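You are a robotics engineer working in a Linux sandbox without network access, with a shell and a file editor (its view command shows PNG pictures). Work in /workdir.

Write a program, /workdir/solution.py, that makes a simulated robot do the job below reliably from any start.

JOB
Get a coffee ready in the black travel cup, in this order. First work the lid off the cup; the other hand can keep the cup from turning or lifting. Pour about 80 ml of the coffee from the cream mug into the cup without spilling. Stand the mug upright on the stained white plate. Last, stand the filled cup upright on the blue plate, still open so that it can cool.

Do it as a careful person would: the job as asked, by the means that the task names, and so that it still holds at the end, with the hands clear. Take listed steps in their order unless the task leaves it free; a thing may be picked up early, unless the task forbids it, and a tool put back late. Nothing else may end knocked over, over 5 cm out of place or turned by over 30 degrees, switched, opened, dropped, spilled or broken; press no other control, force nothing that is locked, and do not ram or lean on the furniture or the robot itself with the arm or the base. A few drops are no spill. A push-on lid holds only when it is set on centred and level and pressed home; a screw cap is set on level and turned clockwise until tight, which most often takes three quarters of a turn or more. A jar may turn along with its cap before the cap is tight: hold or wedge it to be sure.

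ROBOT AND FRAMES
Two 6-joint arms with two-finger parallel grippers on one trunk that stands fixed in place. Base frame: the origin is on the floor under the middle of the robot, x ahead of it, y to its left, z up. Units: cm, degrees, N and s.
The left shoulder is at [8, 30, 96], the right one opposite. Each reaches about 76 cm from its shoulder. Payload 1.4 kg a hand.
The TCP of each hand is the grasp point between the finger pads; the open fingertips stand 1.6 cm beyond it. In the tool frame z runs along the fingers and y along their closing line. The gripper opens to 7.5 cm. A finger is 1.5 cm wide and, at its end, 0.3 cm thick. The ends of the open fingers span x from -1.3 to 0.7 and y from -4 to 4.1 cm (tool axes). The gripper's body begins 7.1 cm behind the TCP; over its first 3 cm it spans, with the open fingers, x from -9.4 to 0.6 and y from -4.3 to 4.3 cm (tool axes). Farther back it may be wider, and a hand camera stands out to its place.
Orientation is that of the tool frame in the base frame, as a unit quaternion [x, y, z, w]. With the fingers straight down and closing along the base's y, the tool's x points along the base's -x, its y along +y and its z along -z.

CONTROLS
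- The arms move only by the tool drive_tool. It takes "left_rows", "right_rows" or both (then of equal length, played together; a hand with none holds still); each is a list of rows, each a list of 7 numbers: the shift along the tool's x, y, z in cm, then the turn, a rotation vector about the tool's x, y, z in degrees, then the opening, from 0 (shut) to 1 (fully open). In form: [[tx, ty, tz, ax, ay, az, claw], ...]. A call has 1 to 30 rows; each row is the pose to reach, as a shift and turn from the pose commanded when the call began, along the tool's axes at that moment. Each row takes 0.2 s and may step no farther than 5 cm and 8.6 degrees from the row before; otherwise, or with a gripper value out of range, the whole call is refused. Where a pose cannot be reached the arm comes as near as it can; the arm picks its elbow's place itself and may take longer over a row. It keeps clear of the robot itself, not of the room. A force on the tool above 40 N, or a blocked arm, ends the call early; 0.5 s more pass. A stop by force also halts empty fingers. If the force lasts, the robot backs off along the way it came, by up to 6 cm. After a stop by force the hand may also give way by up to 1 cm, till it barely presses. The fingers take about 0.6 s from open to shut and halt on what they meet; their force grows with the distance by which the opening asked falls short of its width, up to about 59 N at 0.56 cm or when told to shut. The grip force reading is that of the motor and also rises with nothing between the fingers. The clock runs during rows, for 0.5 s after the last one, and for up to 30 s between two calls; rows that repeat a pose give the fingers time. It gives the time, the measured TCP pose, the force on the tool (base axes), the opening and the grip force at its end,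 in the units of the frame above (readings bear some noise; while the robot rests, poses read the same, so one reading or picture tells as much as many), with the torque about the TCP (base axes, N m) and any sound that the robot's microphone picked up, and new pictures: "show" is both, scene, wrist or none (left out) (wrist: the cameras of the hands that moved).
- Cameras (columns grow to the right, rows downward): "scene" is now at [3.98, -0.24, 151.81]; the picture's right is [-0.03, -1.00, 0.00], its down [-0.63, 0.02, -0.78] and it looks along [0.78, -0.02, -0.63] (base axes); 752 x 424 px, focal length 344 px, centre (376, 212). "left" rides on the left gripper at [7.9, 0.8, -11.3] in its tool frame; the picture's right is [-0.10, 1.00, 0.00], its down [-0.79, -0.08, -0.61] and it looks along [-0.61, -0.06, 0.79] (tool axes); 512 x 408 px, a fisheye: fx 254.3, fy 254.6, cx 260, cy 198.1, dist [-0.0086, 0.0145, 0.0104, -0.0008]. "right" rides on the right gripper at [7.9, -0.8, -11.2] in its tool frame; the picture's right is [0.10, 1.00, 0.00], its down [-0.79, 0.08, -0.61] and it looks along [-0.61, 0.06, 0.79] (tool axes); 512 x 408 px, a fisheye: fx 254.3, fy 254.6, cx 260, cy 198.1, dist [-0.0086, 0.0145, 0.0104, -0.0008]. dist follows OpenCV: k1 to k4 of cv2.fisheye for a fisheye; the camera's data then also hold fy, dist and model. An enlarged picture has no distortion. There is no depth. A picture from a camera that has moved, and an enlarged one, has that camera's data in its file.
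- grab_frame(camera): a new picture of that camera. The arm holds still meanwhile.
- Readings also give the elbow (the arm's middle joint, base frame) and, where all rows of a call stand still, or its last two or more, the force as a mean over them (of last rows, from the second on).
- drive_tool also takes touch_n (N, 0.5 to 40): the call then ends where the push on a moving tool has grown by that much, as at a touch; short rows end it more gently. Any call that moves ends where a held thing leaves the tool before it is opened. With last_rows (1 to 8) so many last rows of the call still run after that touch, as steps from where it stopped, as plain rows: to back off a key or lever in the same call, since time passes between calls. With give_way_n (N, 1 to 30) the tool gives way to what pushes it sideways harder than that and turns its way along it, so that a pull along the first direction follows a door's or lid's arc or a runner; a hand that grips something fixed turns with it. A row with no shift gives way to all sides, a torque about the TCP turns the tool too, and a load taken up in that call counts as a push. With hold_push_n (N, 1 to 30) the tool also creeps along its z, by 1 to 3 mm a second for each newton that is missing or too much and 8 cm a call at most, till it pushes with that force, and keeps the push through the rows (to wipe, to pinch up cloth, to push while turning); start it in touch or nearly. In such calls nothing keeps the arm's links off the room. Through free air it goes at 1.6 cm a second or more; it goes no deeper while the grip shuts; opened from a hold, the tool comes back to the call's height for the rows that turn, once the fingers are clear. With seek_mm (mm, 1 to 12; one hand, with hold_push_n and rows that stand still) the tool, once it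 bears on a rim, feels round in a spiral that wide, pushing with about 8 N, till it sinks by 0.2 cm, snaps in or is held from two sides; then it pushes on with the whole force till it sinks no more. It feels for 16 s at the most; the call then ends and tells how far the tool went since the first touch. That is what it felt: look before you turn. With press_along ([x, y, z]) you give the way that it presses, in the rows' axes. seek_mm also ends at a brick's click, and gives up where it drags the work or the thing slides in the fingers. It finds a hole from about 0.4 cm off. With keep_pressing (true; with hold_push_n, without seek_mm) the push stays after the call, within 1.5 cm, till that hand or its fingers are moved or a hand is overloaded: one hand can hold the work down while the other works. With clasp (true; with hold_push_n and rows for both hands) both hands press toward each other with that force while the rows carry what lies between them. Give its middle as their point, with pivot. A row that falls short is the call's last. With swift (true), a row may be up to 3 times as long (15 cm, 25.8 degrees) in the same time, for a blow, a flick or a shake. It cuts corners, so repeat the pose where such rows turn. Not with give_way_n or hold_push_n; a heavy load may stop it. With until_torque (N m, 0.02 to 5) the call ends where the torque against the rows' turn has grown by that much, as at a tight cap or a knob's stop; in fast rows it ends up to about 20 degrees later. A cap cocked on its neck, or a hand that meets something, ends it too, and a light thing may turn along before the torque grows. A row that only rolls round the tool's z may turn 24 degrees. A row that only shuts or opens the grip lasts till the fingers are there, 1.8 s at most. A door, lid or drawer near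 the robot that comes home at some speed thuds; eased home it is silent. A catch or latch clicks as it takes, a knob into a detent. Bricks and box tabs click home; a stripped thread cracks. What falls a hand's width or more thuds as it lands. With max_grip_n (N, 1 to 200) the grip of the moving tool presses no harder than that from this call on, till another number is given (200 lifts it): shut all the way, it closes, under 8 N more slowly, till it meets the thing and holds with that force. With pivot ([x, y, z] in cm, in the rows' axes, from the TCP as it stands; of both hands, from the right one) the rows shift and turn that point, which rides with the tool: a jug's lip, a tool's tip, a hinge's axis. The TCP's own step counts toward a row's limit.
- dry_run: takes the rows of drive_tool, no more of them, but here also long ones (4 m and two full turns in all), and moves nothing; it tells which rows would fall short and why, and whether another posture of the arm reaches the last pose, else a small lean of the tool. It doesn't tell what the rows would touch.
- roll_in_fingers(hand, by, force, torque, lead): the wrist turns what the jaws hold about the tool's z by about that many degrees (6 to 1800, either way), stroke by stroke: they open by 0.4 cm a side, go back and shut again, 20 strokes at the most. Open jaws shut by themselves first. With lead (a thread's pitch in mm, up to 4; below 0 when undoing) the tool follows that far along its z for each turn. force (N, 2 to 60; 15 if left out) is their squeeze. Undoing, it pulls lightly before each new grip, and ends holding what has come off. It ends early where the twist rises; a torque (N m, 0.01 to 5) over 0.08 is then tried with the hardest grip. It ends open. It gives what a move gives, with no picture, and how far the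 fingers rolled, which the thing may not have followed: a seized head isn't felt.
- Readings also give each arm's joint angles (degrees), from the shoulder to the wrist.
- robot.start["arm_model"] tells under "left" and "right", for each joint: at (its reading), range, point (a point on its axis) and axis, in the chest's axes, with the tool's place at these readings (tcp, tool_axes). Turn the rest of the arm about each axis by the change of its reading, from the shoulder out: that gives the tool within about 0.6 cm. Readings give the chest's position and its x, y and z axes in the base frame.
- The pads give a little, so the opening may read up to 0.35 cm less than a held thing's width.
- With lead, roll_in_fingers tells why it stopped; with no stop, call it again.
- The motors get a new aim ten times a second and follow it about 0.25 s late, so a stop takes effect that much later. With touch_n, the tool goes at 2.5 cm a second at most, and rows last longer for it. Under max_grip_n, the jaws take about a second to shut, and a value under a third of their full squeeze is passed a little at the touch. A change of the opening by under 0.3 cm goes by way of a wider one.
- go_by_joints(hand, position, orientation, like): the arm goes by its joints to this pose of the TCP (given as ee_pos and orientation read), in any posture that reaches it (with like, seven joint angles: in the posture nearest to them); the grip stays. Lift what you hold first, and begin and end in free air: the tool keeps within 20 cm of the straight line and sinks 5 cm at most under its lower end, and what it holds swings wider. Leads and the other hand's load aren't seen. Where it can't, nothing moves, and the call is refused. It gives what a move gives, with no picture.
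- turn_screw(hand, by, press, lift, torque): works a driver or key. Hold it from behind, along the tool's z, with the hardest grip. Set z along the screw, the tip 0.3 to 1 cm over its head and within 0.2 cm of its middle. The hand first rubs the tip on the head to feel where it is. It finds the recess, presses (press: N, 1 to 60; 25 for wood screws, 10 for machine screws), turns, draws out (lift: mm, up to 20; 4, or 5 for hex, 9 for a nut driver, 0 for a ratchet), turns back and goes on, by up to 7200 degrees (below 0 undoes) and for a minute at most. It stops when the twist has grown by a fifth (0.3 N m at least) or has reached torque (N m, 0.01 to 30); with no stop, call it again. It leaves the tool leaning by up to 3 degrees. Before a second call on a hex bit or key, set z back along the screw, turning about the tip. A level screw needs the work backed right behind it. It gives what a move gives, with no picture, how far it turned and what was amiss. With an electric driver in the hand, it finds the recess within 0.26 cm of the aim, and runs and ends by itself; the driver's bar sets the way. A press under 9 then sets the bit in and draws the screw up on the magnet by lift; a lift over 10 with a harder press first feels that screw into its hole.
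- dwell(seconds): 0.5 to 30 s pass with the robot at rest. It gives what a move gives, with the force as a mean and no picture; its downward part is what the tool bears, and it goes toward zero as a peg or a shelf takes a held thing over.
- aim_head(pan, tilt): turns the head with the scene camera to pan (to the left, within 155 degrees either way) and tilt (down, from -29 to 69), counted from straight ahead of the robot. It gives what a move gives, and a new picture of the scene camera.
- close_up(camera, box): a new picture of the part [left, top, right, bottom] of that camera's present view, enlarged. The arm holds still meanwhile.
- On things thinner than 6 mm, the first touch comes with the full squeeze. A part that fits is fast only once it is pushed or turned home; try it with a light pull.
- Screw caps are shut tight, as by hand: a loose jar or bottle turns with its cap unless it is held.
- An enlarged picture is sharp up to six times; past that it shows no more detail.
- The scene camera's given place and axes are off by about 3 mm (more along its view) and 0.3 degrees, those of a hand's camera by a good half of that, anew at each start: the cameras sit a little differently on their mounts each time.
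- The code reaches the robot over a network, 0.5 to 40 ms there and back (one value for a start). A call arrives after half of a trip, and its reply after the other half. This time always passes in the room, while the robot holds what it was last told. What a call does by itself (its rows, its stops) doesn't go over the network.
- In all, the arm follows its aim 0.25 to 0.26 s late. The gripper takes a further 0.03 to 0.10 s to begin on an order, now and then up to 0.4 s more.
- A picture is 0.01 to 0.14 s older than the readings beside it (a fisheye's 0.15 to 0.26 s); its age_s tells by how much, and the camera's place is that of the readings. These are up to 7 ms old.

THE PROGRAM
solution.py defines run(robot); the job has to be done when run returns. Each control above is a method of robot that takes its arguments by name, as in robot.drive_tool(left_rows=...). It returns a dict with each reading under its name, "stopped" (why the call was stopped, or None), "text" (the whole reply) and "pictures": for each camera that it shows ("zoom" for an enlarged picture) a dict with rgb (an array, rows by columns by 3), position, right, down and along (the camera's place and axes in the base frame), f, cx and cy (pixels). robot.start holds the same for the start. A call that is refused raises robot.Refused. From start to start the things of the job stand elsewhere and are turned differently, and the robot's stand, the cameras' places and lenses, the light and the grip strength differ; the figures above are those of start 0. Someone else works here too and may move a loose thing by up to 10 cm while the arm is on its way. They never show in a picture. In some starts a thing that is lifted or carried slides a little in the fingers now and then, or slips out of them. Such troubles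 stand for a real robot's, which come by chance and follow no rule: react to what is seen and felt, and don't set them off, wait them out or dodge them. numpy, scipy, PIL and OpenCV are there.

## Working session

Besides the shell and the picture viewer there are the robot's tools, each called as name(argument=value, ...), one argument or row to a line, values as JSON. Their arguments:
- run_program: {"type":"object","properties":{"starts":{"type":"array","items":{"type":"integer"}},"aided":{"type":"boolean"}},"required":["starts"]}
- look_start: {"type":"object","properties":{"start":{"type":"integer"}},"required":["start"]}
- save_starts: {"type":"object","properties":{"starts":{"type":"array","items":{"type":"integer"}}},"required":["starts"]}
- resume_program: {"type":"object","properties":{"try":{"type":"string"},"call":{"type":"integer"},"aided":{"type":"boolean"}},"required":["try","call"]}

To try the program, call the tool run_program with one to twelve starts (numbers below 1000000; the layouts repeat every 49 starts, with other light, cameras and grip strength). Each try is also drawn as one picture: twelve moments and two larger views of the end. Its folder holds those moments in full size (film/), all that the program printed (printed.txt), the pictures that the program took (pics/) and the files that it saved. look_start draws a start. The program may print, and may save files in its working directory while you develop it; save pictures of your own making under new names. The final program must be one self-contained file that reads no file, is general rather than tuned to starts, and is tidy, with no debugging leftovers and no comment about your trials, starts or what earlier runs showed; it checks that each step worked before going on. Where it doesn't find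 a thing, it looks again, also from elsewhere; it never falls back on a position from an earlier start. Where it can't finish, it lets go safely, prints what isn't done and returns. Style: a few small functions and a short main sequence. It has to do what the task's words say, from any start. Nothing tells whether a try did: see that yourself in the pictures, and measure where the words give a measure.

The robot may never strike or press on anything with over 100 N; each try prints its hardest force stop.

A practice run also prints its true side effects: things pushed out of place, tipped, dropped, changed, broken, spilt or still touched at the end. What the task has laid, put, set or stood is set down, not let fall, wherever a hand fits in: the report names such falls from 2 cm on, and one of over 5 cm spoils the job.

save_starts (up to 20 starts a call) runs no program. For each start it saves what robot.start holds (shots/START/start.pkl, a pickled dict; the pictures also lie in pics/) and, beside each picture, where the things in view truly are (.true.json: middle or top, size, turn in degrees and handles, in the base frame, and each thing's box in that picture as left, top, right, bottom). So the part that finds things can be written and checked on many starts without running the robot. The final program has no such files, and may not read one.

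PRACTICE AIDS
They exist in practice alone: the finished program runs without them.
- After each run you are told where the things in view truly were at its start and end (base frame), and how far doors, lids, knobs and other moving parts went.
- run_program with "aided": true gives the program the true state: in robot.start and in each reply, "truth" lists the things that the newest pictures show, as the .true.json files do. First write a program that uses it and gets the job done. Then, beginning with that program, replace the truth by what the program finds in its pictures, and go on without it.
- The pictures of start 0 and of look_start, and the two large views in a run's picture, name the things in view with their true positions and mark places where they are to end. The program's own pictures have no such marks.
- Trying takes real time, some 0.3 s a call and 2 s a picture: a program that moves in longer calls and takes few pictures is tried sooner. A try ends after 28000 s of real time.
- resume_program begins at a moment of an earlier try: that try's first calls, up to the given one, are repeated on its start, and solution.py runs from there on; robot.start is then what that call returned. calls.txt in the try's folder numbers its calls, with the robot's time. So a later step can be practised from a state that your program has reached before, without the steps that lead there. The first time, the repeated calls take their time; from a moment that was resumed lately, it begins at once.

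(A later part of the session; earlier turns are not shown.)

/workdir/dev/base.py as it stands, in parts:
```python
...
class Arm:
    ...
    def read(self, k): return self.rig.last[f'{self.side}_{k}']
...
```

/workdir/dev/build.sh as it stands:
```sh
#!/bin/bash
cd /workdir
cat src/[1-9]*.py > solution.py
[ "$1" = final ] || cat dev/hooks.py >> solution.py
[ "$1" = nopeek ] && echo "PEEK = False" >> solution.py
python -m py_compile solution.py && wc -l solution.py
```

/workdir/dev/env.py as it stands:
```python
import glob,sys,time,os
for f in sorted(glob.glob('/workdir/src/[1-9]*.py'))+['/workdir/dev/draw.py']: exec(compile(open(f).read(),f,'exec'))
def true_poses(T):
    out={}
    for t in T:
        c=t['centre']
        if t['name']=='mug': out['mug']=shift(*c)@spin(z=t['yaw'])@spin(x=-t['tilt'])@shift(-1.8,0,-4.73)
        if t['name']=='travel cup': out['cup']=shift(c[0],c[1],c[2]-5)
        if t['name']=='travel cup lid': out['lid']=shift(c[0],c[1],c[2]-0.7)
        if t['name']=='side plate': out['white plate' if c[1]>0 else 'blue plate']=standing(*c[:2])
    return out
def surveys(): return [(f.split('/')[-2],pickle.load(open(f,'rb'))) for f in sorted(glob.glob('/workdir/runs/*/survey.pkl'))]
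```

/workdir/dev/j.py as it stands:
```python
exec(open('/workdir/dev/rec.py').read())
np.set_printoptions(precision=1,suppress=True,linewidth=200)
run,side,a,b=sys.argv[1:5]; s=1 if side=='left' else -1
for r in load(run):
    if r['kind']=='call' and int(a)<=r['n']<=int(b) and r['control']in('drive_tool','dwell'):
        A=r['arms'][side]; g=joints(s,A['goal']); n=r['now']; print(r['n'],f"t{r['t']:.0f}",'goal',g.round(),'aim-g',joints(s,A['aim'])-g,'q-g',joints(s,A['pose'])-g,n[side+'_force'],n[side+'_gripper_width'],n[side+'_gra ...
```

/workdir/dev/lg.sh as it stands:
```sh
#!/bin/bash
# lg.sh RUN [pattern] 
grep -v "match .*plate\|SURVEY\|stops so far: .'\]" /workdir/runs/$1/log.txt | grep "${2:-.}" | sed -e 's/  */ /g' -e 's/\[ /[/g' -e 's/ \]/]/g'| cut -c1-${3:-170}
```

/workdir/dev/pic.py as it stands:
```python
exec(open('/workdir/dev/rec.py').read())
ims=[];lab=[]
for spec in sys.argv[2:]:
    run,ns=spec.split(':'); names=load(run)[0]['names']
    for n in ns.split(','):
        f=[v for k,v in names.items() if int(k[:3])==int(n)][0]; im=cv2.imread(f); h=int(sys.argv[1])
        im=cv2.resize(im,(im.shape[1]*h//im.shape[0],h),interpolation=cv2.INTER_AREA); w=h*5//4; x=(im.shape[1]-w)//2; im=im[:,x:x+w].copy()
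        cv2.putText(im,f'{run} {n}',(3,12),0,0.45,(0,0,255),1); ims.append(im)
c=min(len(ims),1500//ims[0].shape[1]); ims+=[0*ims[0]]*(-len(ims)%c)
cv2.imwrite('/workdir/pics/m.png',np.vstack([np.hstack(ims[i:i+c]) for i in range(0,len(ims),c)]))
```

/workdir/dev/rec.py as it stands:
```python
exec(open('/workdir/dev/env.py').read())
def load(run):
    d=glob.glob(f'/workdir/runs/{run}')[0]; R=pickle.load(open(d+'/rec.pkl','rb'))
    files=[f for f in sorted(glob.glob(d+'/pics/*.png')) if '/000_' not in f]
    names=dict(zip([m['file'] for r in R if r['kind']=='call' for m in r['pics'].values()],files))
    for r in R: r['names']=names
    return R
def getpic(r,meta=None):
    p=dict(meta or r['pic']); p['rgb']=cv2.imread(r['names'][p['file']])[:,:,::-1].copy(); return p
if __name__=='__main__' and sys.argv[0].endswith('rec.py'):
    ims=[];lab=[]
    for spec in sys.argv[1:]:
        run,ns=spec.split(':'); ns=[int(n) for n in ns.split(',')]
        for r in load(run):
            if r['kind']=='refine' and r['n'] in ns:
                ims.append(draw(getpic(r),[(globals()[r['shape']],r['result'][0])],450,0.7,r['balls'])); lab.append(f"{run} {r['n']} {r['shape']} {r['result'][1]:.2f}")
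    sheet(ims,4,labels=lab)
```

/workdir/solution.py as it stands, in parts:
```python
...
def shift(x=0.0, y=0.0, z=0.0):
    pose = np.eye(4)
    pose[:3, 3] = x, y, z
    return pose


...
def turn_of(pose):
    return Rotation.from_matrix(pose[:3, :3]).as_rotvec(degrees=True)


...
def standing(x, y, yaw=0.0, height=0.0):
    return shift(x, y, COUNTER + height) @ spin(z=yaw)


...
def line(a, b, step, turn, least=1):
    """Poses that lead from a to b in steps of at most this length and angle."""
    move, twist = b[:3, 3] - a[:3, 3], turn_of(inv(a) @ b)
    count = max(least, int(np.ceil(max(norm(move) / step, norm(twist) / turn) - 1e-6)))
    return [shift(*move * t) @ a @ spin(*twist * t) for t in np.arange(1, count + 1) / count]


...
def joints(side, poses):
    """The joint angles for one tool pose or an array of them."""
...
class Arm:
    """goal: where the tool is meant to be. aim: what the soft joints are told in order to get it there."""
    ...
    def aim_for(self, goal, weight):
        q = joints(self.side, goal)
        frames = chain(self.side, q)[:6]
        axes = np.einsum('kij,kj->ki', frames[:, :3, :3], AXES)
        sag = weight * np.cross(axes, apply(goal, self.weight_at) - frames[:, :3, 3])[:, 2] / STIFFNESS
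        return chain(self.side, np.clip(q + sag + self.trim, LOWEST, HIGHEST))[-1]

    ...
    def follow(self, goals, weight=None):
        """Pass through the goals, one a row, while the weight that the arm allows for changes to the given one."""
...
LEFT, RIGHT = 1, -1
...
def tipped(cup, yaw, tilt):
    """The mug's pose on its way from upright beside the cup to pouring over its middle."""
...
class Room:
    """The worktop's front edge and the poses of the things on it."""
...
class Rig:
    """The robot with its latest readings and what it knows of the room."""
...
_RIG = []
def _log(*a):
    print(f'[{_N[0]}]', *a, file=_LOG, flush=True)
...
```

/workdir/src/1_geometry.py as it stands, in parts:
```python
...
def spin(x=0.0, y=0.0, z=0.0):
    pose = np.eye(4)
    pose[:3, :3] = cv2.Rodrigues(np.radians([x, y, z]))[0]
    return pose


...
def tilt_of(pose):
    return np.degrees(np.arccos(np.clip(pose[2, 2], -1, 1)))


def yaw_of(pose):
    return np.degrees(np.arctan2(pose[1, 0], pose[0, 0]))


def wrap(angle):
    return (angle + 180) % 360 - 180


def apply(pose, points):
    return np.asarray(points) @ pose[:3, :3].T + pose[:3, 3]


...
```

```bash
cd /workdir; cat > dev/mkres.py <<'E'
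"""mkres.py RUN N body.py : solution.py that restores the rig of call N and runs _body(rig)."""
exec(open('/workdir/dev/rec.py').read())
run,N,body=sys.argv[1],int(sys.argv[2]),sys.argv[3]
R=[r for r in pickle.load(open(f'/workdir/runs/{run}/rec.pkl','rb')) if r['kind']=='call']
r=[x for x in R if x['n']==N][0]; nx=[x for x in R if x['n']==N+1][0]; wide=[x for x in R if x['n']<=N and x['control']=='aim_head'][-1]['pics']['scene']
L=lambda v: v.tolist() if isinstance(v,np.ndarray) else {k:L(x) for k,x in v.items()} if isinstance(v,dict) else float(v) if isinstance(v,np.floating) else v
os.system('/workdir/dev/build.sh '+(sys.argv[4] if len(sys.argv)>4 else ''))
open('/workdir/solution.py','a').write(f'''
def _run(robot):
    rig = Rig(robot); _RIG[:] = [rig]
    A = lambda v: np.array(v) if isinstance(v, list) else v
    for arm in rig.arms.values():
        for k, v in {L(r['arms'])}[arm.name].items(): setattr(arm, k, A(v))
    rig.room = Room({r['edge']}, {{k: A(v) for k, v in {L(nx['room'])}.items()}})
    rig.wide = {{k: A(v) for k, v in {L(wide)}.items()}}; rig.wide['rgb'] = np.zeros((424, 752, 3), np.uint8)
    _body(rig)
'''+open(body).read())
E
cat > /tmp/b1.py <<'E'
def _body(rig):
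    arm = rig.arms[LEFT]; cup = rig.room.poses['cup']
    def lag():
        D = inv(arm.aim) @ arm.pose
        return f"lag {norm(D[:3, 3]):.1f} {norm(turn_of(D)):.1f} q {(joints(1, arm.pose) - joints(1, arm.aim)).round(1)}"
    def go(tag, goals):
        before = lag()
        try:
            arm.follow(goals); _log('ok', tag, lag())
        except Setback as s:
            _log('STOP', tag, len(goals), s, 'before', before, 'q', joints(1, goals[-1]).round()); 
    rows = Arm.rows(type('X', (), dict(aim=arm.aim, name='left', claw=0))(), [arm.aim_for(tipped(cup, 95, t) @ arm.grasp, 4.5) for t in (48, 50, 52, 60, 70, 80)])
    _log(rig.robot.dry_run(**rows)['text'])
    go('up', line(arm.goal, shift(z=6) @ arm.goal, 1, 4))
    for x, y, z, yaw in (41.4, -9.1, 6, 95), (37.8, -9.5, 6, 95), (41.4, -9.1, 6, 115), (56, -9, 6, 115), (52, -9, 0, 95), (32, -9, 6, 95), (44, 3, 5, 95):
        c = standing(x, y, 0, z); T = lambda t: tipped(c, yaw, t) @ arm.grasp
        _log('==', x, y, z, yaw)
        go('to', line(arm.goal, T(46), 1, 4))
        for still in 8, 20, 0:
            go('back', line(arm.goal, T(46), 0.9, 3.6))
            go(f'fwd{still}', line(arm.goal, T(52), 0.6, 2.4) + [T(52)] * still)
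        go('still', [arm.goal] * 20)
        go('slowup', line(arm.goal, shift(z=2) @ arm.goal, 0.1, 1))
        go('up', line(arm.goal, shift(z=2) @ arm.goal, 0.9, 1))
E
python dev/mkres.py 020_start16 118 /tmp/b1.py nopeek
```

```text
1233 solution.py
```

resume_program(
  try="020_start16",
  call=118,
  aided=true,
)

```text
start 16: the program ran to its end; ended at 185 s after 0 calls; force stops 0; side effects: used mug tipped; used mug is still touched; picture: runs/021_start16/film.png
truly, at the start (base frame, cm): travel cup middle [52.7, -15.4, 96.4], turned 31.0 degrees; mug middle [46.7, 3.4, 96.1], turned 174.0 degrees; side plate middle [46.2, 30.9, 92.4], turned 162.0 degrees; side plate middle [57.2, -34.4, 92.4], turned 11.0 degrees; travel cup lid middle [52.7, -15.4, 101.0], turned 31.0 degrees; coffee drawer middle [57.6, -43.5, 75.9], slid to 0.0 (shut 0.0, open 38.0)
truly, at the end (base frame, cm): travel cup middle [41.6, -9.0, 96.4], turned 30.0 degrees; mug middle [48.2, -6.6, 104.8], turned 97.0 degrees; side plate middle [46.2, 30.9, 92.4], turned 162.0 degrees; side plate middle [57.2, -34.4, 92.4], turned 11.0 degrees; travel cup lid middle [41.5, 12.5, 92.1], turned 39.0 degrees; utensil drawer middle [57.6, 21.5, 75.9], slid to 0.0 (shut 0.0, open 38.0); coffee pod middle [66.5, 30.5, 93.6], turned -90.0 degrees; cereal bowl middle [79.0, 19.0, 94.8], turned -90.0 degrees; coffee pod middle [74.0, 30.5, 93.6], turned -50.0 degrees; sponge middle [88.0, 6.0, 93.0]
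truly, parts that move: coffee drawer slides from 0 (shut) to 380 (open) mm: 0 at the start, 0 to 0 on the way, 0 at the end; utensil drawer slides from 0 (shut) to 380 (open) mm: 0 at the start, 0 to 0 on the way, 0 at the end
                                    ~~~~~~~^^^^^^^^^^^^^^
AttributeError: property 'pose' of 'Arm' object has no setter
```

```bash
cd /workdir; sed -i "s/items(): setattr(arm, k, A(v))/items(): k == 'pose' or setattr(arm, k, A(v))/" dev/mkres.py; python dev/mkres.py 020_start16 118 /tmp/b1.py nopeek
```

```text
1233 solution.py
```

resume_program(
  try="020_start16",
  call=118,
  aided=true,
)

```text
start 16: the program ran to its end; ended at 358 s after 72 calls; force stops 0; side effects: spilled 9 ml or g; used mug was dropped, not set down; something was spilt; picture: runs/022_start16/film.png
truly, at the start (base frame, cm): travel cup middle [52.7, -15.4, 96.4], turned 31.0 degrees; mug middle [46.7, 3.4, 96.1], turned 174.0 degrees; side plate middle [46.2, 30.9, 92.4], turned 162.0 degrees; side plate middle [57.2, -34.4, 92.4], turned 11.0 degrees; travel cup lid middle [52.7, -15.4, 101.0], turned 31.0 degrees; coffee drawer middle [57.6, -43.5, 75.9], slid to 0.0 (shut 0.0, open 38.0)
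truly, at the end (base frame, cm): travel cup middle [40.0, -8.8, 96.4], turned 35.0 degrees; mug middle [51.4, -5.2, 96.1], turned 87.0 degrees; side plate middle [46.2, 30.9, 92.4], turned 162.0 degrees; side plate middle [57.2, -34.4, 92.4], turned 11.0 degrees; travel cup lid middle [41.5, 12.5, 92.1], turned 39.0 degrees; coffee pod middle [66.5, 30.5, 93.6], turned -90.0 degrees; cereal bowl middle [79.0, 19.0, 94.8], turned -90.0 degrees; food can middle [73.0, 39.0, 96.8], turned -90.0 degrees
truly, parts that move: coffee drawer slides from 0 (shut) to 380 (open) mm: 0 at the start, 0 to 0 on the way, 0 at the end; utensil drawer slides from 0 (shut) to 380 (open) mm: 0 at the start, 0 to 0 on the way, 0 at the end
```

```bash
cd /workdir; dev/lg.sh 022_start16 . 230 | grep -v "ok back\|ok to\|ok up"
```

```text
[0] every row is in reach
[1] == 41.4 -9.1 6 95
[4] ok fwd8 lag 0.5 1.2 q [0.2 0.6 -0.4 0.7 -0.4 -0.4]
[6] ok fwd20 lag 0.5 1.0 q [0.3 0.5 -0.4 0.6 -0.4 -0.4]
[8] ok fwd0 lag 0.6 1.2 q [0.4 0.5 -0.2 0.5 -0.5 -0.5]
[9] ok still lag 0.6 1.2 q [0.4 0.5 -0.2 0.7 -0.6 -0.4]
[10] ok slowup lag 0.5 0.6 q [0.2 0.3 0.8 -1. -0.5 -0.4]
[11] == 37.8 -9.5 6 95
[14] ok fwd8 lag 0.6 0.8 q [0.1 0.8 -0.3 0.1 -0.1 -0.3]
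[16] ok fwd20 lag 0.6 0.9 q [0.2 0.6 0.1 -0.1 -0.4 -0.5]
[18] ok fwd0 lag 0.4 0.9 q [0.3 0.5 -0.3 0.5 -0.5 -0.3]
[19] ok still lag 0.5 0.9 q [0.2 0.5 -0.3 0.6 -0.4 -0.2]
[20] ok slowup lag 0.4 0.3 q [0.2 0.4 0.4 -0.6 -0.4 -0.2]
[21] == 41.4 -9.1 6 115
[24] ok fwd8 lag 0.6 1.0 q [0.3 0.9 -0.6 0.7 -0.5 -0.2]
[26] ok fwd20 lag 0.6 1.0 q [0.2 0.7 -0.3 0.7 -0.4 -0.2]
[28] ok fwd0 lag 0.5 0.7 q [-0. 0.7 -0.2 0.2 0.2 -0.3]
[29] ok still lag 0.5 0.7 q [-0.1 0.7 -0.2 0.2 0.2 -0.3]
[30] ok slowup lag 0.8 0.5 q [-0. 0.5 0.8 -0.9 0.2 -0.3]
[31] == 56 -9 6 115
[34] ok fwd8 lag 1.2 1.3 q [0.1 1.2 -0.4 0.4 -0.1 -0.1]
[36] ok fwd20 lag 1.0 1.3 q [0.3 0.9 -0.4 0.6 -0.5 -0.4]
[38] ok fwd0 lag 1.0 1.4 q [0.3 1. -0.5 0.8 -0.4 -0.5]
[39] ok still lag 1.0 1.4 q [0.3 1. -0.5 0.7 -0.4 -0.5]
[40] ok slowup lag 0.5 0.6 q [0.2 0.3 0.2 -0.2 -0.3 -0.5]
[41] == 52 -9 0 95
[44] ok fwd8 lag 1.1 1.6 q [0.3 1.1 -0.4 0.6 -0.4 -0.4]
[46] ok fwd20 lag 0.9 1.1 q [0.2 1.1 -0.6 0.6 -0.3 -0.1]
[48] ok fwd0 lag 1.2 1.7 q [0.2 1.1 -0.4 0.7 -0.2 -0.5]
[49] ok still lag 1.1 1.8 q [0.2 1.1 -0.4 0.7 -0.3 -0.5]
[50] ok slowup lag 1.3 1.4 q [0.2 1. 0.5 -0.5 -0.2 -0.6]
[51] == 32 -9 6 95
[54] ok fwd8 lag 0.4 0.8 q [0.4 0.7 -0.4 0.4 -0.4 -0.3]
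[56] ok fwd20 lag 0.4 1.0 q [0.6 0.6 -0.6 0.8 -0.8 -0.4]
[58] ok fwd0 lag 0.4 1.2 q [0.6 0.7 -0.9 1.2 -0.8 -0.4]
[59] ok still lag 0.4 1.2 q [0.6 0.7 -0.9 1.2 -0.8 -0.4]
[60] ok slowup lag 0.5 0.5 q [0.6 0.3 0.4 -0.4 -0.8 -0.1]
[61] == 44 3 5 95
[64] ok fwd8 lag 0.4 1.0 q [0.1 0.6 -0.5 0.7 0. -0.1]
[66] ok fwd20 lag 0.4 1.0 q [0.2 0.4 0.1 -0.1 -0.3 -0.7]
[68] ok fwd0 lag 0.4 1.1 q [0.4 0.7 -0.4 0.1 -0.5 -0.7]
[69] ok still lag 0.4 1.0 q [0.3 0.7 -0.3 0.1 -0.5 -0.6]
[70] ok slowup lag 0.7 0.8 q [0.2 0.4 1. -1.2 -0.4 -0.6]
[71] END real 205 sim 358.3
```

```bash
cd /workdir; sed -i "s/^    _body(rig)/    for arm in rig.arms.values(): arm.claw = 0 if rig.now[arm.name + '_grasp_force'] > 20 else 1; arm.weight_at = apply(arm.load, [0, 0, 4]) if arm.load is not None else arm.weight_at\n    _body(rig)/" dev/mkres.py; python dev/mkres.py 020_start16 118 /tmp/b1.py nopeek
```

```text
1233 solution.py
```

resume_program(
  try="020_start16",
  call=118,
  aided=true,
)

```text
start 16: the program ran to its end; ended at 373 s after 72 calls; force stops 0; side effects: used mug tipped; used mug is still touched; picture: runs/023_start16/film.png
truly, at the start (base frame, cm): travel cup middle [52.7, -15.4, 96.4], turned 31.0 degrees; mug middle [46.7, 3.4, 96.1], turned 174.0 degrees; side plate middle [46.2, 30.9, 92.4], turned 162.0 degrees; side plate middle [57.2, -34.4, 92.4], turned 11.0 degrees; travel cup lid middle [52.7, -15.4, 101.0], turned 31.0 degrees; coffee drawer middle [57.6, -43.5, 75.9], slid to 0.0 (shut 0.0, open 38.0)
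truly, at the end (base frame, cm): travel cup middle [39.8, -10.5, 96.4], turned 33.0 degrees; mug middle [49.5, 5.7, 111.0], turned 97.0 degrees; side plate middle [46.2, 30.9, 92.4], turned 162.0 degrees; side plate middle [57.2, -34.4, 92.4], turned 11.0 degrees; travel cup lid middle [41.5, 12.5, 92.1], turned 39.0 degrees; cereal bowl middle [79.0, 19.0, 94.8], turned -90.0 degrees; utensil drawer middle [57.6, 21.5, 75.9], slid to 0.0 (shut 0.0, open 38.0); food can middle [73.0, 39.0, 96.8], turned -90.0 degrees; pod jar lid middle [69.0, 49.0, 102.8], turned -28.0 degrees; sponge middle [88.0, 6.0, 93.0]
truly, parts that move: coffee drawer slides from 0 (shut) to 380 (open) mm: 0 at the start, 0 to 0 on the way, 0 at the end; utensil drawer slides from 0 (shut) to 380 (open) mm: 0 at the start, 0 to 0 on the way, 0 at the end
```

```bash
cd /workdir; dev/lg.sh 023_start16 . 250 | grep -v "ok back\|ok to\|ok up\|note\|SETBACK" | sed 's/(left hand)//; s/; the commanded pose is now the measured one//'
```

```text
[0] every row is in reach
[1] == 41.4 -9.1 6 95
[4] STOP fwd8 11 stopped in row 11 : the arm was blocked before lag 6.2 10.2 q [0.1 2.3 2.4 5.6 0.8 0.1] q [-35. -0. 105. 1. -23. 69.]
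[6] STOP fwd20 23 stopped in row 23 : the arm was blocked before lag 6.6 11.6 q [-0.3 1.7 2.8 7.1 1.9 0.3] q [-35. -0. 105. 1. -23. 69.]
[8] ok fwd0 lag 7.4 13.1 q [0.3 2.9 1.8 8.1 1.2 -0.5]
[9] STOP still 20 stopped in row 20 : the arm was blocked before lag 7.4 13.1 q [0.3 2.9 1.8 8.1 1.2 -0.5] q [-35. -0. 105. 1. -23. 69.]
[10] ok slowup lag 6.3 10.8 q [0.1 1.9 2.8 6. 0.8 -0.1]
[11] == 37.8 -9.5 6 95
[14] STOP fwd8 11 stopped in row 11 : the arm was blocked before lag 6.9 12.6 q [0.6 3.4 0.9 8.3 0.6 0.1] q [-39. -6. 110. 1. -19. 67.]
[16] STOP fwd20 23 stopped in row 23 : the arm was blocked before lag 8.0 14.0 q [-0.3 2.2 3.2 8.7 1.5 0.6] q [-39. -6. 110. 1. -19. 67.]
[18] ok fwd0 lag 9.7 18.3 q [0.3 3.8 1.8 12.4 0.7 -0.6]
[19] ok still lag 9.7 18.3 q [0.3 3.7 1.9 12.4 0.7 -0.6]
[20] ok slowup lag 9.7 17.9 q [0.1 3.7 2.5 11.5 0.8 -0.7]
[21] == 41.4 -9.1 6 115
[24] ok fwd8 lag 10.1 19.0 q [0.4 4.3 1.8 13. -0.5 -1.8]
[26] ok fwd20 lag 9.9 19.2 q [0.1 4.2 1.4 13.8 -0.6 -1.9]
[28] STOP fwd0 3 stopped in row 3 : the arm was blocked before lag 9.5 17.7 q [-0.2 3. 3. 11.7 0.2 -0.8] q [-47. -5. 110. 0. 7. 60.]
[29] ok still lag 5.3 10.1 q [0. 1.7 1.7 6.8 -0.5 -0.3]
[30] ok slowup lag 6.6 11.4 q [-0.1 2.1 3.4 6. -0.4 -0.2]
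[31] == 56 -9 6 115
[34] STOP fwd8 11 stopped in row 11 : the arm was blocked before lag 8.3 12.7 q [-0.6 2.2 4.1 6.5 1. 0.7] q [-32. 20. 82. 3. -6. 64.]
[36] STOP fwd20 23 stopped in row 23 : the arm was blocked before lag 8.4 13.0 q [-0.1 2.5 3.8 6.8 0.7 0.1] q [-32. 20. 82. 3. -6. 64.]
[37] STOP back 8 stopped in row 8 : the arm was blocked before lag 6.4 11.0 q [0. 2. 1.7 7.2 0.2 -0.3] q [-31. 22. 75. 10. -9. 59.]
[38] STOP fwd0 10 stopped in row 10 : the arm was blocked before lag 6.3 10.9 q [0. 2. 1.7 7.1 0.3 -0.2] q [-32. 20. 82. 3. -6. 64.]
[39] ok still lag 6.5 11.2 q [0. 2.1 1.8 7.2 0.1 -0.3]
[40] ok slowup lag 7.1 11.5 q [-0.1 2.1 3. 6.4 0.2 -0.4]
[41] == 52 -9 0 95
[44] ok fwd8 lag 8.6 14.2 q [0.1 3.9 1.7 8. 1.3 -0.8]
[46] STOP fwd20 23 stopped in row 23 : the arm was blocked before lag 6.4 10.3 q [-0.4 1.5 3.2 5.5 1.9 0.] q [-27. 21. 93. -7. -31. 71.]
[48] ok fwd0 lag 8.2 13.5 q [0. 3.6 1.6 7.8 1.4 -0.6]
[49] ok still lag 8.2 13.5 q [-0. 3.6 1.6 7.8 1.5 -0.6]
[50] STOP slowup 20 stopped in row 20 : the arm was blocked before lag 8.2 13.5 q [-0. 3.6 1.6 7.8 1.5 -0.6] q [-27. 20. 89. -2. -31. 71.]
[51] == 32 -9 6 95
[54] STOP fwd8 11 stopped in row 11 : the arm was blocked before lag 6.0 11.8 q [0.3 3.4 0.2 8. 0.5 -0.6] q [-46. -16. 118. 3. -12. 65.]
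[56] STOP fwd20 23 stopped in row 23 : the arm was blocked before lag 7.8 14.4 q [-0.5 2.3 2.9 9.2 1.3 0.2] q [-46. -16. 118. 3. -12. 65.]
[58] ok fwd0 lag 9.3 18.3 q [0.2 3.8 1.6 12.8 0.5 -0.6]
[59] ok still lag 9.4 18.3 q [0.2 3.7 1.6 12.8 0.5 -0.6]
[60] ok slowup lag 9.4 17.4 q [0.1 3.3 2.9 11. 0.6 -0.5]
[61] == 44 3 5 95
[64] ok fwd8 lag 8.6 16.4 q [-0.3 3.4 1.1 14.3 3.6 4.6]
[66] ok fwd20 lag 8.6 16.2 q [-0. 3.2 1.6 14. 3. 4.7]
[68] ok fwd0 lag 8.6 16.7 q [-0.1 3.7 0.8 14.4 3.3 4.2]
[69] ok still lag 8.6 16.7 q [-0.1 3.7 0.9 14.3 3.3 4.2]
[70] ok slowup lag 8.9 16.2 q [-0.3 3.4 2.2 12.8 3.5 4.2]
[71] END real 988 sim 373.0
```

```bash
cd /workdir; python - <<'E' | sed 's/  */ /g'
exec(open('/workdir/dev/rec.py').read())
np.set_printoptions(precision=1,suppress=True,linewidth=200)
for run in ['020_start16','020_start14','020_start0','020_start7','020_start5','020_start10','017_start8']:
    for r in load(run):
        if r['kind']=='call':
            c=r
            if r['truth']: T=true_poses(r['truth']).get('mug')
        if r['kind']=='gauge' and 45<tilt_of(r['expected'])<55:
            A=c['arms']['left']; M=r['result'][0]
            M=min((M@spin(z=a) for a in np.arange(-15,15,.25)),key=lambda P:abs(wrap(yaw_of(P)-yaw_of(T))))
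            M=shift(*(apply(T,[1.8,0,4.73])-apply(M,[1.8,0,4.73])))@M
            true=M@inv(A['load']); D=inv(A['aim'])@true; E=inv(A['aim'])@A['pose']
            print(run,r['n'],'true lag',round(norm(D[:3,3]),1),round(norm(turn_of(D)),1),'read',round(norm(E[:3,3]),1),round(norm(turn_of(E)),1),joints(1,A['pose'])-joints(1,A['aim']),'M',c['now']['left_moment'],'F',c['now']['left_force'])
E
grep -rn -i "blocked" runs/*/printed.txt runs/*/log.txt | grep -v "02[03]_start16" | cut -c1-220 | head; grep -rhi "joints allow" runs/*/printed.txt | cut -c1-300 | head -3
```

```text
020_start16 114 true lag 8.4 15.7 read 5.9 10.7 [ 0.2 2.4 1.2 6.8 0.7 -0.5] M [0.33, 0.14, 0.01] F [3.5, -2.7, -3.5]
020_start16 117 true lag 8.5 16.4 read 6.0 11.0 [ 0.4 2.6 1.1 6.9 0.2 -0.9] M [0.34, 0.16, -0.02] F [4.4, -2.0, -3.1]
020_start16 168 true lag 10.3 20.1 read 7.7 14.1 [ 0.3 3.4 1.5 8.8 0.4 -0.7] M [0.33, 0.16, 0.0] F [3.4, -2.5, -4.1]
020_start14 127 true lag 6.5 7.5 read 7.0 11.5 [ 0.3 2.9 1. 7.5 -0.3 -0.4] M [0.28, 0.22, -0.06] F [6.8, -3.4, -3.8]
020_start14 130 true lag 6.8 9.3 read 7.5 12.2 [ 0.3 3.4 0.6 8.1 -0.1 -0.6] M [0.29, 0.27, -0.02] F [7.1, -2.6, -3.5]
020_start14 133 true lag 6.3 10.5 read 7.3 11.7 [ 0.3 3.2 0.9 7.6 -0. -0.2] M [0.31, 0.22, -0.04] F [6.7, -3.6, -3.3]
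020_start0 214 true lag 6.4 12.7 read 6.7 11.1 [ 0.2 3.2 0.4 7.4 0.3 -0.3] M [0.23, 0.15, -0.04] F [7.9, -2.0, -3.1]
020_start0 217 true lag 6.4 12.5 read 6.8 10.9 [ 0.3 3.1 0.8 6.8 0.2 -0.4] M [0.28, 0.14, -0.04] F [4.8, -2.1, -3.3]
020_start0 220 true lag 6.8 12.9 read 7.1 11.3 [ 0.4 3.3 0.9 7. 0.1 -0.6] M [0.28, 0.17, -0.03] F [6.3, -1.8, -3.2]
020_start7 130 true lag 6.6 9.9 read 6.8 11.1 [ 0.2 3.2 0.6 7.2 -0.2 -0.3] M [0.32, 0.19, -0.01] F [7.2, -4.8, -2.3]
020_start7 133 true lag 6.7 10.3 read 6.8 11.2 [ 0.4 2.9 1. 7.2 -0.3 -0.4] M [0.31, 0.17, -0.02] F [5.2, -3.7, -3.2]
020_start7 136 true lag 6.7 10.5 read 6.9 11.0 [ 0.3 3. 1.2 6.8 -0.2 -0.1] M [0.27, 0.15, 0.0] F [3.9, -2.5, -3.6]
020_start5 153 true lag 7.3 13.1 read 5.5 10.4 [ 0.2 2.2 1.1 6.8 0.5 -0.6] M [0.27, 0.16, 0.0] F [3.8, -1.3, -3.0]
020_start5 156 true lag 7.6 14.2 read 5.6 10.8 [ 0.1 2.2 0.8 7.4 0.6 -0.7] M [0.26, 0.22, -0.04] F [3.0, -0.8, -3.9]
020_start5 159 true lag 7.7 14.0 read 5.9 10.7 [ 0.1 2.2 1.7 6.5 0.6 -0.8] M [0.29, 0.24, -0.02] F [5.0, -1.1, -2.9]
020_start10 231 true lag 6.6 11.4 read 5.6 9.9 [ 0.3 2.6 0.8 6.5 -0.2 -0.2] M [0.27, 0.15, 0.0] F [5.3, -2.4, -3.1]
020_start10 234 true lag 6.8 11.1 read 5.7 9.9 [ 0.2 2.4 1.1 6.2 0.1 -0.5] M [0.25, 0.12, -0.01] F [5.3, -2.3, -3.0]
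020_start10 237 true lag 6.8 11.2 read 5.8 9.9 [ 0.1 2.5 1.2 6.1 0.1 -0.3] M [0.28, 0.14, 0.03] F [3.9, -2.0, -3.6]
017_start8 187 true lag 7.4 21.1 read 5.8 11.2 [ 0.1 2.2 0.8 8.1 -0.3 -0.9] M [0.25, 0.32, -0.04] F [5.8, -2.0, -3.7]
017_start8 190 true lag 7.2 23.1 read 5.8 11.0 [ 0.2 2. 1.1 7.7 -0.2 -0.7] M [0.26, 0.41, -0.04] F [4.5, -1.9, -1.4]
runs/017_start14/printed.txt:8:<run_path>.Setback: stopped in row 1 (left hand): the arm was blocked (hand on the other arm); the commanded pose is now the measured one
runs/017_start14/log.txt:15:[37] note ['stops so far: 1', 'stopped in row 1 (left hand): the arm was blocked (hand on the other arm); the commanded pose is now the measured one']
runs/017_start14/log.txt:16:[37] SETBACK in take stopped in row 1 (left hand): the arm was blocked (hand on the other arm); the commanded pose is now the measured one shares [0.71, 0.72]
runs/017_start14/log.txt:40:<run_path>.Setback: stopped in row 1 (left hand): the arm was blocked (hand on the other arm); the commanded pose is now the measured one
right joints allow a turn about the tool's z of: [120.0, -120.0]
pour 2.6000000000000085 2.5 None ["left joints allow a turn about the tool's z of: [50.0, -180.0]"]
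pour 2.6000000000000085 2.5 None ["left joints allow a turn about the tool's z of: [50.0, -180.0]"]
```

```bash
cd /workdir; dev/lg.sh 020_start14 | awk -F'[][]' '$2>=100 && $2<=118 || $2>=149 && $2<235' | grep -v "match cup\|match lid"; grep "match white" runs/020_start14/log.txt | cut -c1-90; python dev/j.py 020_start14 left 185 191 | sed 's/  */ /g'; python dev/j.py 020_start14 left 220 226 | sed 's/  */ /g'
```

```text
[100] match mug (75.4,7.8,0.0;159) [0.61] err [0.4 0.7 0.] -0 tilt 0
[101] TAKE mug BY_HANDLE 1 h-21/d34 (75.4,7.8,0.0;159) > None q [-17. 51. 52. 21. -4. 2.]
[105] confirm ('cup', 'mug') [0.83, 0.55] [0.0, 0.0]
[107] sight left mug 0.74 d [-0.04 0.22 -2.18] turn [2.1 3.7 -0.] cam [-0.01] true [75. 7.2 91.4] yaw 159.0 tilt 0 foot 0.0
[110] sight left mug 0.9 d [0.2 -0.44 0.62] turn [0.6 1.2 -0.] cam [0.] true [75. 7.2 91.4] yaw 159.0 tilt 0 foot 0.0
[115] taken w 1.4 off [-0.29 -0.06 -0.14] trim [-0.19 0.19 -0.39 0.06 0.29 -0.26]
[118] droop 0.1 [0.88, 0.69, 0.5, 0.55, 0.35] true [73.7 7.5 93.1] yaw 159.0 tilt 2 foot 1.5
[149] SETBACK in gauge the coffee in the mug cannot be made out shares [0.86, 0.85]
[153] droop 0.5 [1.0, 0.99, 0.51, 0.42, 0.33] true [62.4 -1.4 95.4] yaw 151.0 tilt 5 foot 3.5
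[155] carried left mug w 1.4 goal (75.4,7.8,4.1;159) read (73.9,8.3,2.6;159) true [74.4 7.1 97.5] yaw 159.0 tilt 1 foot 5.9
[158] release left mug w 1.4 goal (75.4,7.8,-1.0;159) read (75.6,7.6,0.8;159) true [75.1 6.8 91.6] yaw 159.0 tilt 2 foot -0.1
[169] match mug (75.5,7.4,0.0;157) [0.6] err [0.4 0.6 0.] -2 tilt 0
[171] TAKE mug BY_HANDLE 1 h-23/d34 (75.5,7.4,0.0;157) > (62.1,31.4,0.7;160) q [-16. 52. 51. 21. -5. 3.]
[175] confirm ('cup', 'mug') [0.8, 0.6] [0.0, 0.0]
[177] sight left mug 0.79 d [0.08 0.07 -2.01] turn [2.1 3.3 -0.] cam [0.02] true [75.1 6.9 91.4] yaw 159.0 tilt 0 foot 0.0
[180] sight left mug 0.86 d [0.01 -0.41 0.47] turn [-0.1 0.7 0.] cam [0.03] true [75.1 6.9 91.4] yaw 159.0 tilt 0 foot 0.0
[185] taken w 1.38 off [-0.13 -0.08 -0.11] trim [-0.14 -0.4 -0.19 0.05 0.07 0.04]
[188] droop 0.3 [0.9, 0.73, 0.44, 0.45, 0.4] true [73.8 7.3 94.2] yaw 159.0 tilt 1 foot 2.7
[190] carried left mug w 1.38 goal (62.1,31.4,4.8;160) read (61.7,31.0,3.2;160) true [61.5 30.6 94.] yaw 161.0 tilt 3 foot 2.3
[191] SETBACK in confirm the white plate is no longer where it was shares [0.4, 0.1]
[193] carried left mug w 1.38 goal (75.5,7.4,4.1;157) read (74.4,7.8,3.3;157) true [74.9 6.8 97.9] yaw 158.0 tilt 1 foot 6.4
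[196] release left mug w 1.38 goal (75.5,7.4,-1.0;157) read (75.9,7.5,0.6;157) true [75.4 6.7 91.6] yaw 158.0 tilt 2 foot -0.1
[208] match mug (75.7,7.4,0.0;157) [0.67] err [0.5 0.6 0.] -1 tilt 0
[209] TAKE mug BY_HANDLE 1 h-23/d34 (75.7,7.4,0.0;157) > (57.7,44.1,0.7;160) q [-16. 53. 49. 22. -5. 3.]
[213] confirm ('cup', 'mug') [0.79, 0.64] [0.0, 0.0]
[215] sight left mug 0.83 d [-0.21 -0.14 -2.51] turn [1.9 3.2 -0.] cam [0.] true [75.3 6.7 91.4] yaw 158.0 tilt 0 foot 0.0
[218] sight left mug 0.93 d [0.32 -0.16 0.95] turn [-0. 1. 0.] cam [0.01] true [75.3 6.7 91.4] yaw 158.0 tilt 0 foot 0.0
[220] taken w 1.42 off [-1.24 -0.01 -0.38] trim [-0.27 0.84 -0.9 0.29 0.23 -0.03]
[223] droop 4.9 [0.93, 0.93, 0.71, 0.66, 0.46] true [73.7 7.2 92.3] yaw 158.0 tilt 2 foot 0.6
[225] carried left mug w 1.42 goal (57.7,44.1,5.5;160) read (57.5,44.2,5.2;160) true [57. 44.4 95.1] yaw 161.0 tilt 3 foot 3.3
[226] confirm ('white plate',) [0.97] [0.26]
[229] release left mug w 1.42 goal (57.7,44.1,-0.3;160) read (58.4,44.2,2.2;160) true [57.8 44.6 92.2] yaw 161.0 tilt 3 foot 0.5
[9]  match white plate (62.5,31.5,0.0;0) [0.77] err [0.5 0.6 0. ] 0 tilt 0
[37]  match white plate (62.3,31.5,0.0;0) [0.76] err [0.3 0.6 0. ] 0 tilt 0
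[98]  match white plate (62.1,31.4,0.0;0) [0.91] err [0.1 0.5 0. ] 0 tilt 0
[167]  match white plate (62.1,31.4,0.0;0) [0.91] err [0.1 0.5 0. ] 0 tilt 0
[205]  match white plate NO (62.1,31.4,0.0;0) [0.08] 
[206]  match white plate (57.7,44.1,0.0;0) [0.88] err [0.2 0.5 0. ] 0 tilt 0
[238]  match white plate (57.7,44.1,0.0;0) [0.88] err [0.2 0.5 0. ] 0 tilt 0
[268]  match white plate (57.7,44.1,0.0;0) [0.91] err [0.2 0.5 0. ] 0 tilt 0
185 t269 goal [-17. 59. 37. 33. -4. 4.] aim-g [-0.1 -0.4 -0.2 0.1 0.1 0. ] q-g [-0.1 -0.4 0.4 -0.3 0.1 -0.1] [6.3, -1.2, 1.7] 1.38 59.0
186 t271 goal [-17. 60. 27. 42. -4. 4.] aim-g [-0. -2.2 0. -5.5 -0.2 0. ] q-g [ 0. -0.4 0.3 -1.3 0.1 0. ] [12.8, -3.7, -1.3] 1.38 59.2
187 t273 goal [-17. 60. 27. 42. -4. 4.] aim-g [-0. -2.2 0. -5.5 -0.2 0. ] q-g [ 0. -0.8 2.4 -1.3 0.1 0.1] [-8.0, 2.7, -7.2] 1.38 59.2
189 t277 goal [ 10. 17. 94. 22. -23. 20.] aim-g [-0. -1.4 -1.2 -4.4 -1.3 0. ] q-g [-0.3 0.9 1. -0.1 -0.1 -0.4] [2.6, -0.1, -5.4] 1.38 59.5
220 t318 goal [-17. 60. 34. 34. -4. 4.] aim-g [-0.3 0.8 -0.9 0.3 0.2 -0. ] q-g [-0.1 -1.1 0.8 -2.1 0. 0.2] [3.1, -0.3, 3.1] 1.42 59.5
221 t320 goal [-17. 60. 27. 42. -4. 4.] aim-g [-0. -2.2 0. -5.5 -0.2 0. ] q-g [ 0.1 -0.3 2.3 -1.6 -0.1 0. ] [9.0, -2.5, -2.7] 1.42 59.1
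222 t322 goal [-17. 60. 27. 42. -4. 4.] aim-g [-0. -2.2 0. -5.5 -0.2 0. ] q-g [ 0.1 -0.4 2.5 -1.7 -0.1 0. ] [-0.4, -0.9, -5.6] 1.42 59.4
224 t327 goal [ 30. 18. 88. 34. -37. 36.] aim-g [-0. -1.3 -1.1 -3.4 -2.2 0. ] q-g [ 0.1 -0.2 0.7 -0.4 0.2 -0.2] [-2.9, -2.3, -6.1] 1.42 59.3
```

```bash
cd /workdir; dev/lg.sh 020_start10 | awk -F'[][]' '$2<=135 || $2>=253 && $2<312' | grep -v "match cup (\|match lid\|confirm (" | sed 's/; the commanded.*//'; echo; dev/lg.sh 020_start0 | awk -F'[][]' '$2<=135' | grep -v "match\|confirm ("
```

```text
[9] match mug (58.6,5.0,0.0;-96) [0.89] err [0.1 -0.2 0.] -2 tilt 0
[9] TAKE mug BY_RIM 1 h14/d30 (58.6,5.0,0.0;-96) > (54.5,8.0,0.0;-175) q [-31. 32. 74. 23. 38. -27.]
[16] sight left mug 0.66 d [0. 0.06 0.99] turn [-1. 1.3 0.] cam [0.1] true [58.5 5.2 91.4] yaw -94.0 tilt 0 foot 0.0
[19] sight left mug 0.68 d [0.2 0.43 -0.57] turn [-1.4 6.2 -0.1] cam [0.09] true [58.5 5.2 91.4] yaw -94.0 tilt 0 foot 0.0
[22] taken w 0.64 off [-0.11 -0.22 0.01] trim [0.4 1.06 -0.95 0.44 -0.5 -0.33]
[25] carried left mug w 0.56 goal (54.5,8.0,4.0;-175) read (54.1,7.9,4.3;-175) true [55. 6.2 94.8] yaw -152.0 tilt 1 foot 3.3
[28] release left mug w 0.56 goal (54.5,8.0,-1.0;-175) read (54.7,7.8,0.7;-175) true [55.4 6.3 91.6] yaw -152.0 tilt 2 foot -0.1
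[40] match mug (55.6,6.1,0.0;-154) [0.67] err [0.2 0. 0.] -1 tilt 0
[40] TAKE mug BY_RIM 1 h6/d40 (55.6,6.1,0.0;-154) > (56.5,8.0,0.0;170) q [-28. 28. 74. 33. 26. -24.]
[46] sight left mug 0.73 d [-0.11 -0.1 -0.19] turn [0.2 -0.2 0.] cam [0.08] true [55.4 6.1 91.4] yaw -153.0 tilt 0 foot 0.0
[50] sight left mug 0.85 d [0.13 0.28 0.42] turn [-0.5 0.6 0.] cam [0.11] true [55.4 6.1 91.4] yaw -153.0 tilt 0 foot 0.0
[52] taken w 0.67 off [-0.17 -0.09 0.02] trim [0.31 0.56 -0. -0.13 0.02 0.43]
[53] SETBACK in carry the mug has slipped out of the fingers shares [0.73, 0.85]
[54] release left mug w 0.01 goal (55.6,6.1,4.0;-154) read (57.4,5.0,6.6;-154) true [56.2 10.4 91.5] yaw -139.0 tilt 0 foot 0.0
[55] note ['stopped in row 2 (left hand): the held thing left the tool
[55] SETBACK in release stopped in row 2 (left hand): the held thing left the tool
[56] release left mug w 0.01 goal (57.3,5.1,6.5;-154) read (57.3,5.1,6.5;-154) true [56.3 10.4 91.4] yaw -139.0 tilt 0 foot 0.0
[68] match mug (56.3,10.2,0.0;-141) [0.83] err [0. -0.2 0.] -2 tilt 0
[68] TAKE mug BY_RIM 1 h19/d40 (56.3,10.2,0.0;-141) > (56.5,8.0,0.0;170) q [-26. 28. 74. 38. 33. -33.]
[74] sight left mug 0.74 d [-0.1 0.11 0.11] turn [0.2 -2.1 0.] cam [0.09] true [56.3 10.4 91.4] yaw -139.0 tilt 0 foot 0.0
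[77] sight left mug 0.85 d [0.2 0.27 0.08] turn [-1.1 2.7 -0.] cam [0.11] true [56.3 10.4 91.4] yaw -139.0 tilt 0 foot 0.0
[80] taken w 0.68 off [-0.07 -0.19 0.02] trim [0.37 0.78 -0.62 0.13 -0.41 0.4]
[83] carried left mug w 0.68 goal (56.5,8.0,4.0;170) read (56.5,7.5,4.8;170) true [56.9 7.5 95.8] yaw 179.0 tilt 1 foot 4.2
[86] release left mug w 0.68 goal (56.5,8.0,-1.0;170) read (56.8,7.4,0.3;170) true [57.3 7.5 91.5] yaw 179.0 tilt 2 foot -0.2
[97] match mug (57.8,7.3,0.0;179) [0.72] err [0.3 -0.1 0.] -0 tilt 0
[97] TAKE cup BY_WAIST -1 h92/d46 (46.2,-7.9,0.0;0) > None q [10. 32. 87. 54. 43. 101.]
[103] sight right cup 0.8 d [-0.05 0.23 0.06] turn [0.5 0.8 0.] cam [0.05] true [46.3 -7.9 91.4] yaw 0 tilt 0 foot 0.0
[105] sight right cup 0.7 d [0.11 0.05 -0.12] turn [0.1 0.2 0.] cam [0.05] true [46.3 -7.9 91.4] yaw 0 tilt 0 foot 0.0
[108] taken w 5.7 off [-0.09 0.06 0.13] trim [0.24 0.67 -0.11 0.19 -0.23 -0.28]
[108] TAKE cup BY_LID 1 h-85/d25 (46.2,-7.9,0.0;0) > None q [-32. 30. 79. 19. -46. 29.]
[112] SETBACK in confirm the mug is no longer where it was shares [0.7, 0.35]
[113] release right cup w 5.7 goal (46.2,-7.9,0.0;0) read (46.2,-7.8,-0.2;0) true [46.1 -7.9 91.4] yaw 0 tilt 0 foot 0.0
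[126] match mug (57.6,7.3,0.0;179) [0.89] err [0.1 -0.1 0.] -0 tilt 0
[126] TAKE cup BY_WAIST -1 h92/d46 (45.9,-7.8,0.0;0) > None q [10. 31. 87. 53. 43. 101.]
[131] sight right cup 0.8 d [-0.08 0.25 0.06] turn [0.5 1.2 -0.] cam [0.05] true [46.1 -7.8 91.4] yaw 0 tilt 0 foot 0.0
[134] sight right cup 0.7 d [0.2 -0.06 -0.08] turn [0.2 -0.1 -0.] cam [0.04] true [46.1 -7.8 91.4] yaw 0 tilt 0 foot 0.0
[254] carried left mug w 1.37 goal (48.4,24.7,4.9;-180) read (48.9,24.2,5.2;179) true [48.7 24.3 96.5] yaw -180.0 tilt 1 foot 5.1
[258] release left mug w 1.37 goal (48.4,24.7,-0.3;-180) read (48.8,24.4,0.6;180) true [48.6 24.5 92.1] yaw -179.0 tilt 1 foot 0.5
[269] match mug (48.9,24.2,0.7;-177) [0.8] err [0.2 -0.2 0.] 2 tilt 0
[270] TAKE cup BY_TOP -1 h-30/d40 (45.2,-7.6,0.0;0) > (52.2,-38.8,0.7;0) q [42. 25. 78. 57. -47. 64.]
[276] sight right cup 0.98 d [0.63 -1.32 -0.7] turn [-4.6 4.1 -0.] cam [0.02] true [45.5 -7.7 91.4] yaw 0 tilt 0 foot 0.0
[279] sight right cup 1.0 d [-0.05 0.02 0.15] turn [1.4 2.6 -0.3] cam [0.02] true [45.5 -7.7 91.4] yaw 0 tilt 0 foot 0.0
[281] taken w 6.38 off [-0.04 0.1 0.07] trim [-0.07 0.52 -0.27 -0.63 -0.23 -0.88]
[283] note ['stopped in row 4 (right hand): the held thing left the tool
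[283] SETBACK in carry stopped in row 4 (right hand): the held thing left the tool
[284] release right cup w 2.91 goal (45.8,-9.3,4.6;-0) read (45.8,-9.3,4.6;-0) true [45.5 -8.4 91.4] yaw 0 tilt 0 foot 0.0
[295] match cup NO (38.5,3.6,0.0;0) [0.97, 0.26] 
[296] match mug (48.9,24.2,0.7;-177) [0.8] err [0.2 -0.2 0.] 2 tilt 0
[298] match cup NO (38.5,4.0,0.0;0) [0.8, 0.3] 
[300] match cup NO (38.1,2.8,0.0;0) [0.3, 0.24] 
[302] match cup NO (37.8,3.2,0.0;0) [0.24, 0.2] 
[302] SETBACK in survey the cup is not in sight shares [0.24, 0.2]
[306] match cup NO (38.1,3.2,0.0;0) [0.98, 0.24] 
[307] match mug (48.9,24.2,0.7;-177) [0.8] err [0.2 -0.2 0.] 2 tilt 0
[309] match cup NO (38.5,4.0,0.0;0) [0.8, 0.29] 
[311] match cup NO (38.1,2.8,0.0;0) [0.29, 0.23] 

[11] TAKE mug BY_RIM 1 h-71/d30 (56.3,4.8,0.0;59) > (59.0,11.0,0.0;140) q [-19. 30. 77. 27. -43. 33.]
[17] sight left mug 0.66 d [1.04 -0.93 -1.17] turn [-0.2 -0.1 -0.] cam [-0.08] true [56.7 4.8 91.4] yaw 62.0 tilt 0 foot 0.0
[20] sight left mug 0.89 d [-0.23 0.75 0.6] turn [2.5 0.8 0.] cam [-0.08] true [56.7 4.8 91.4] yaw 62.0 tilt 0 foot 0.0
[22] taken w 0.83 off [0.1 0.15 0.14] trim [-0.26 0.62 0.73 -0.96 0.44 -0.34]
[25] carried left mug w 0.76 goal (59.0,11.0,4.0;140) read (59.0,11.3,4.5;140) true [59.4 11.7 95.5] yaw 137.0 tilt 6 foot 3.4
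[28] release left mug w 0.75 goal (59.0,11.0,-1.0;140) read (59.3,11.3,0.4;140) true [59.7 11.5 91.6] yaw 137.0 tilt 7 foot -0.6
[40] TAKE cup BY_TOP -1 h-10/d40 (60.2,-11.4,0.0;0) > (56.5,-9.0,0.0;0) q [25. 38. 62. 36. -26. 24.]
[46] sight right cup 0.98 d [1.23 -1.19 -2.64] turn [-1.2 8.5 -0.1] cam [0.25] true [61.1 -11.5 91.4] yaw 0 tilt 0 foot 0.0
[49] sight right cup 0.92 d [0.02 0.24 0.78] turn [-0.1 -1.8 0.1] cam [0.24] true [61.1 -11.5 91.4] yaw 0 tilt 0 foot 0.0
[52] taken w 6.93 off [0.11 0.04 0.39] trim [-0.27 0.2 0.76 -0.68 0.12 -0.49]
[55] carried right cup w 6.93 goal (56.5,-9.0,4.0;-0) read (57.0,-8.9,4.3;0) true [56.2 -10.1 93.] yaw 0 tilt 3 foot 1.4
[58] release right cup w 6.93 goal (56.5,-9.0,-1.0;-0) read (56.8,-9.0,-0.4;-0) true [57.6 -9.3 91.4] yaw 0 tilt 1 foot 0.0
[69] TAKE cup BY_WAIST -1 h84/d42 (56.7,-9.2,0.0;0) > None q [6. 51. 56. 60. 47. 108.]
[76] sight right cup 0.86 d [1.82 -0.06 -0.61] turn [0.3 6.3 -0.] cam [0.19] true [57.6 -9.2 91.4] yaw 0 tilt 0 foot 0.0
[82] SETBACK in sight the cup is not where the hand expects it shares [0.86, 0.07]
[91] TAKE cup BY_WAIST -1 h84/d42 (56.7,-9.1,0.0;0) > None q [6. 51. 56. 59. 47. 108.]
[98] sight right cup 0.85 d [1.75 -0.02 -0.56] turn [0.2 6.1 -0.] cam [0.18] true [57.6 -9.1 91.4] yaw 0 tilt 0 foot 0.0
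[102] sight right cup 0.79 d [0.4 -0.03 -0.63] turn [-0.1 2.2 0.] cam [0.15] true [57.6 -9.1 91.4] yaw 0 tilt 0 foot 0.0
[108] taken w 5.54 off [0.04 -0.39 -0.03] trim [0.23 1.2 -1.61 0.96 -0.49 0.22]
[108] TAKE cup BY_LID 1 h-75/d20 (56.7,-9.1,0.0;0) > None q [-28. 48. 55. 16. -43. 20.]
[112] SETBACK in confirm the cup is no longer where it was shares [0.79, 0.71]
[113] release right cup w 5.54 goal (56.7,-9.1,0.0;-0) read (56.3,-9.0,0.1;0) true [55.7 -8.4 91.4] yaw 0 tilt 0 foot 0.0
[128] TAKE cup BY_WAIST -1 h86/d46 (55.0,-8.4,0.0;0) > None q [8. 49. 59. 61. 43. 106.]
[135] sight right cup 0.87 d [1.43 -0.04 -0.76] turn [0.1 6.6 -0.] cam [0.16] true [55.7 -8.4 91.4] yaw 0 tilt 0 foot 0.0
```

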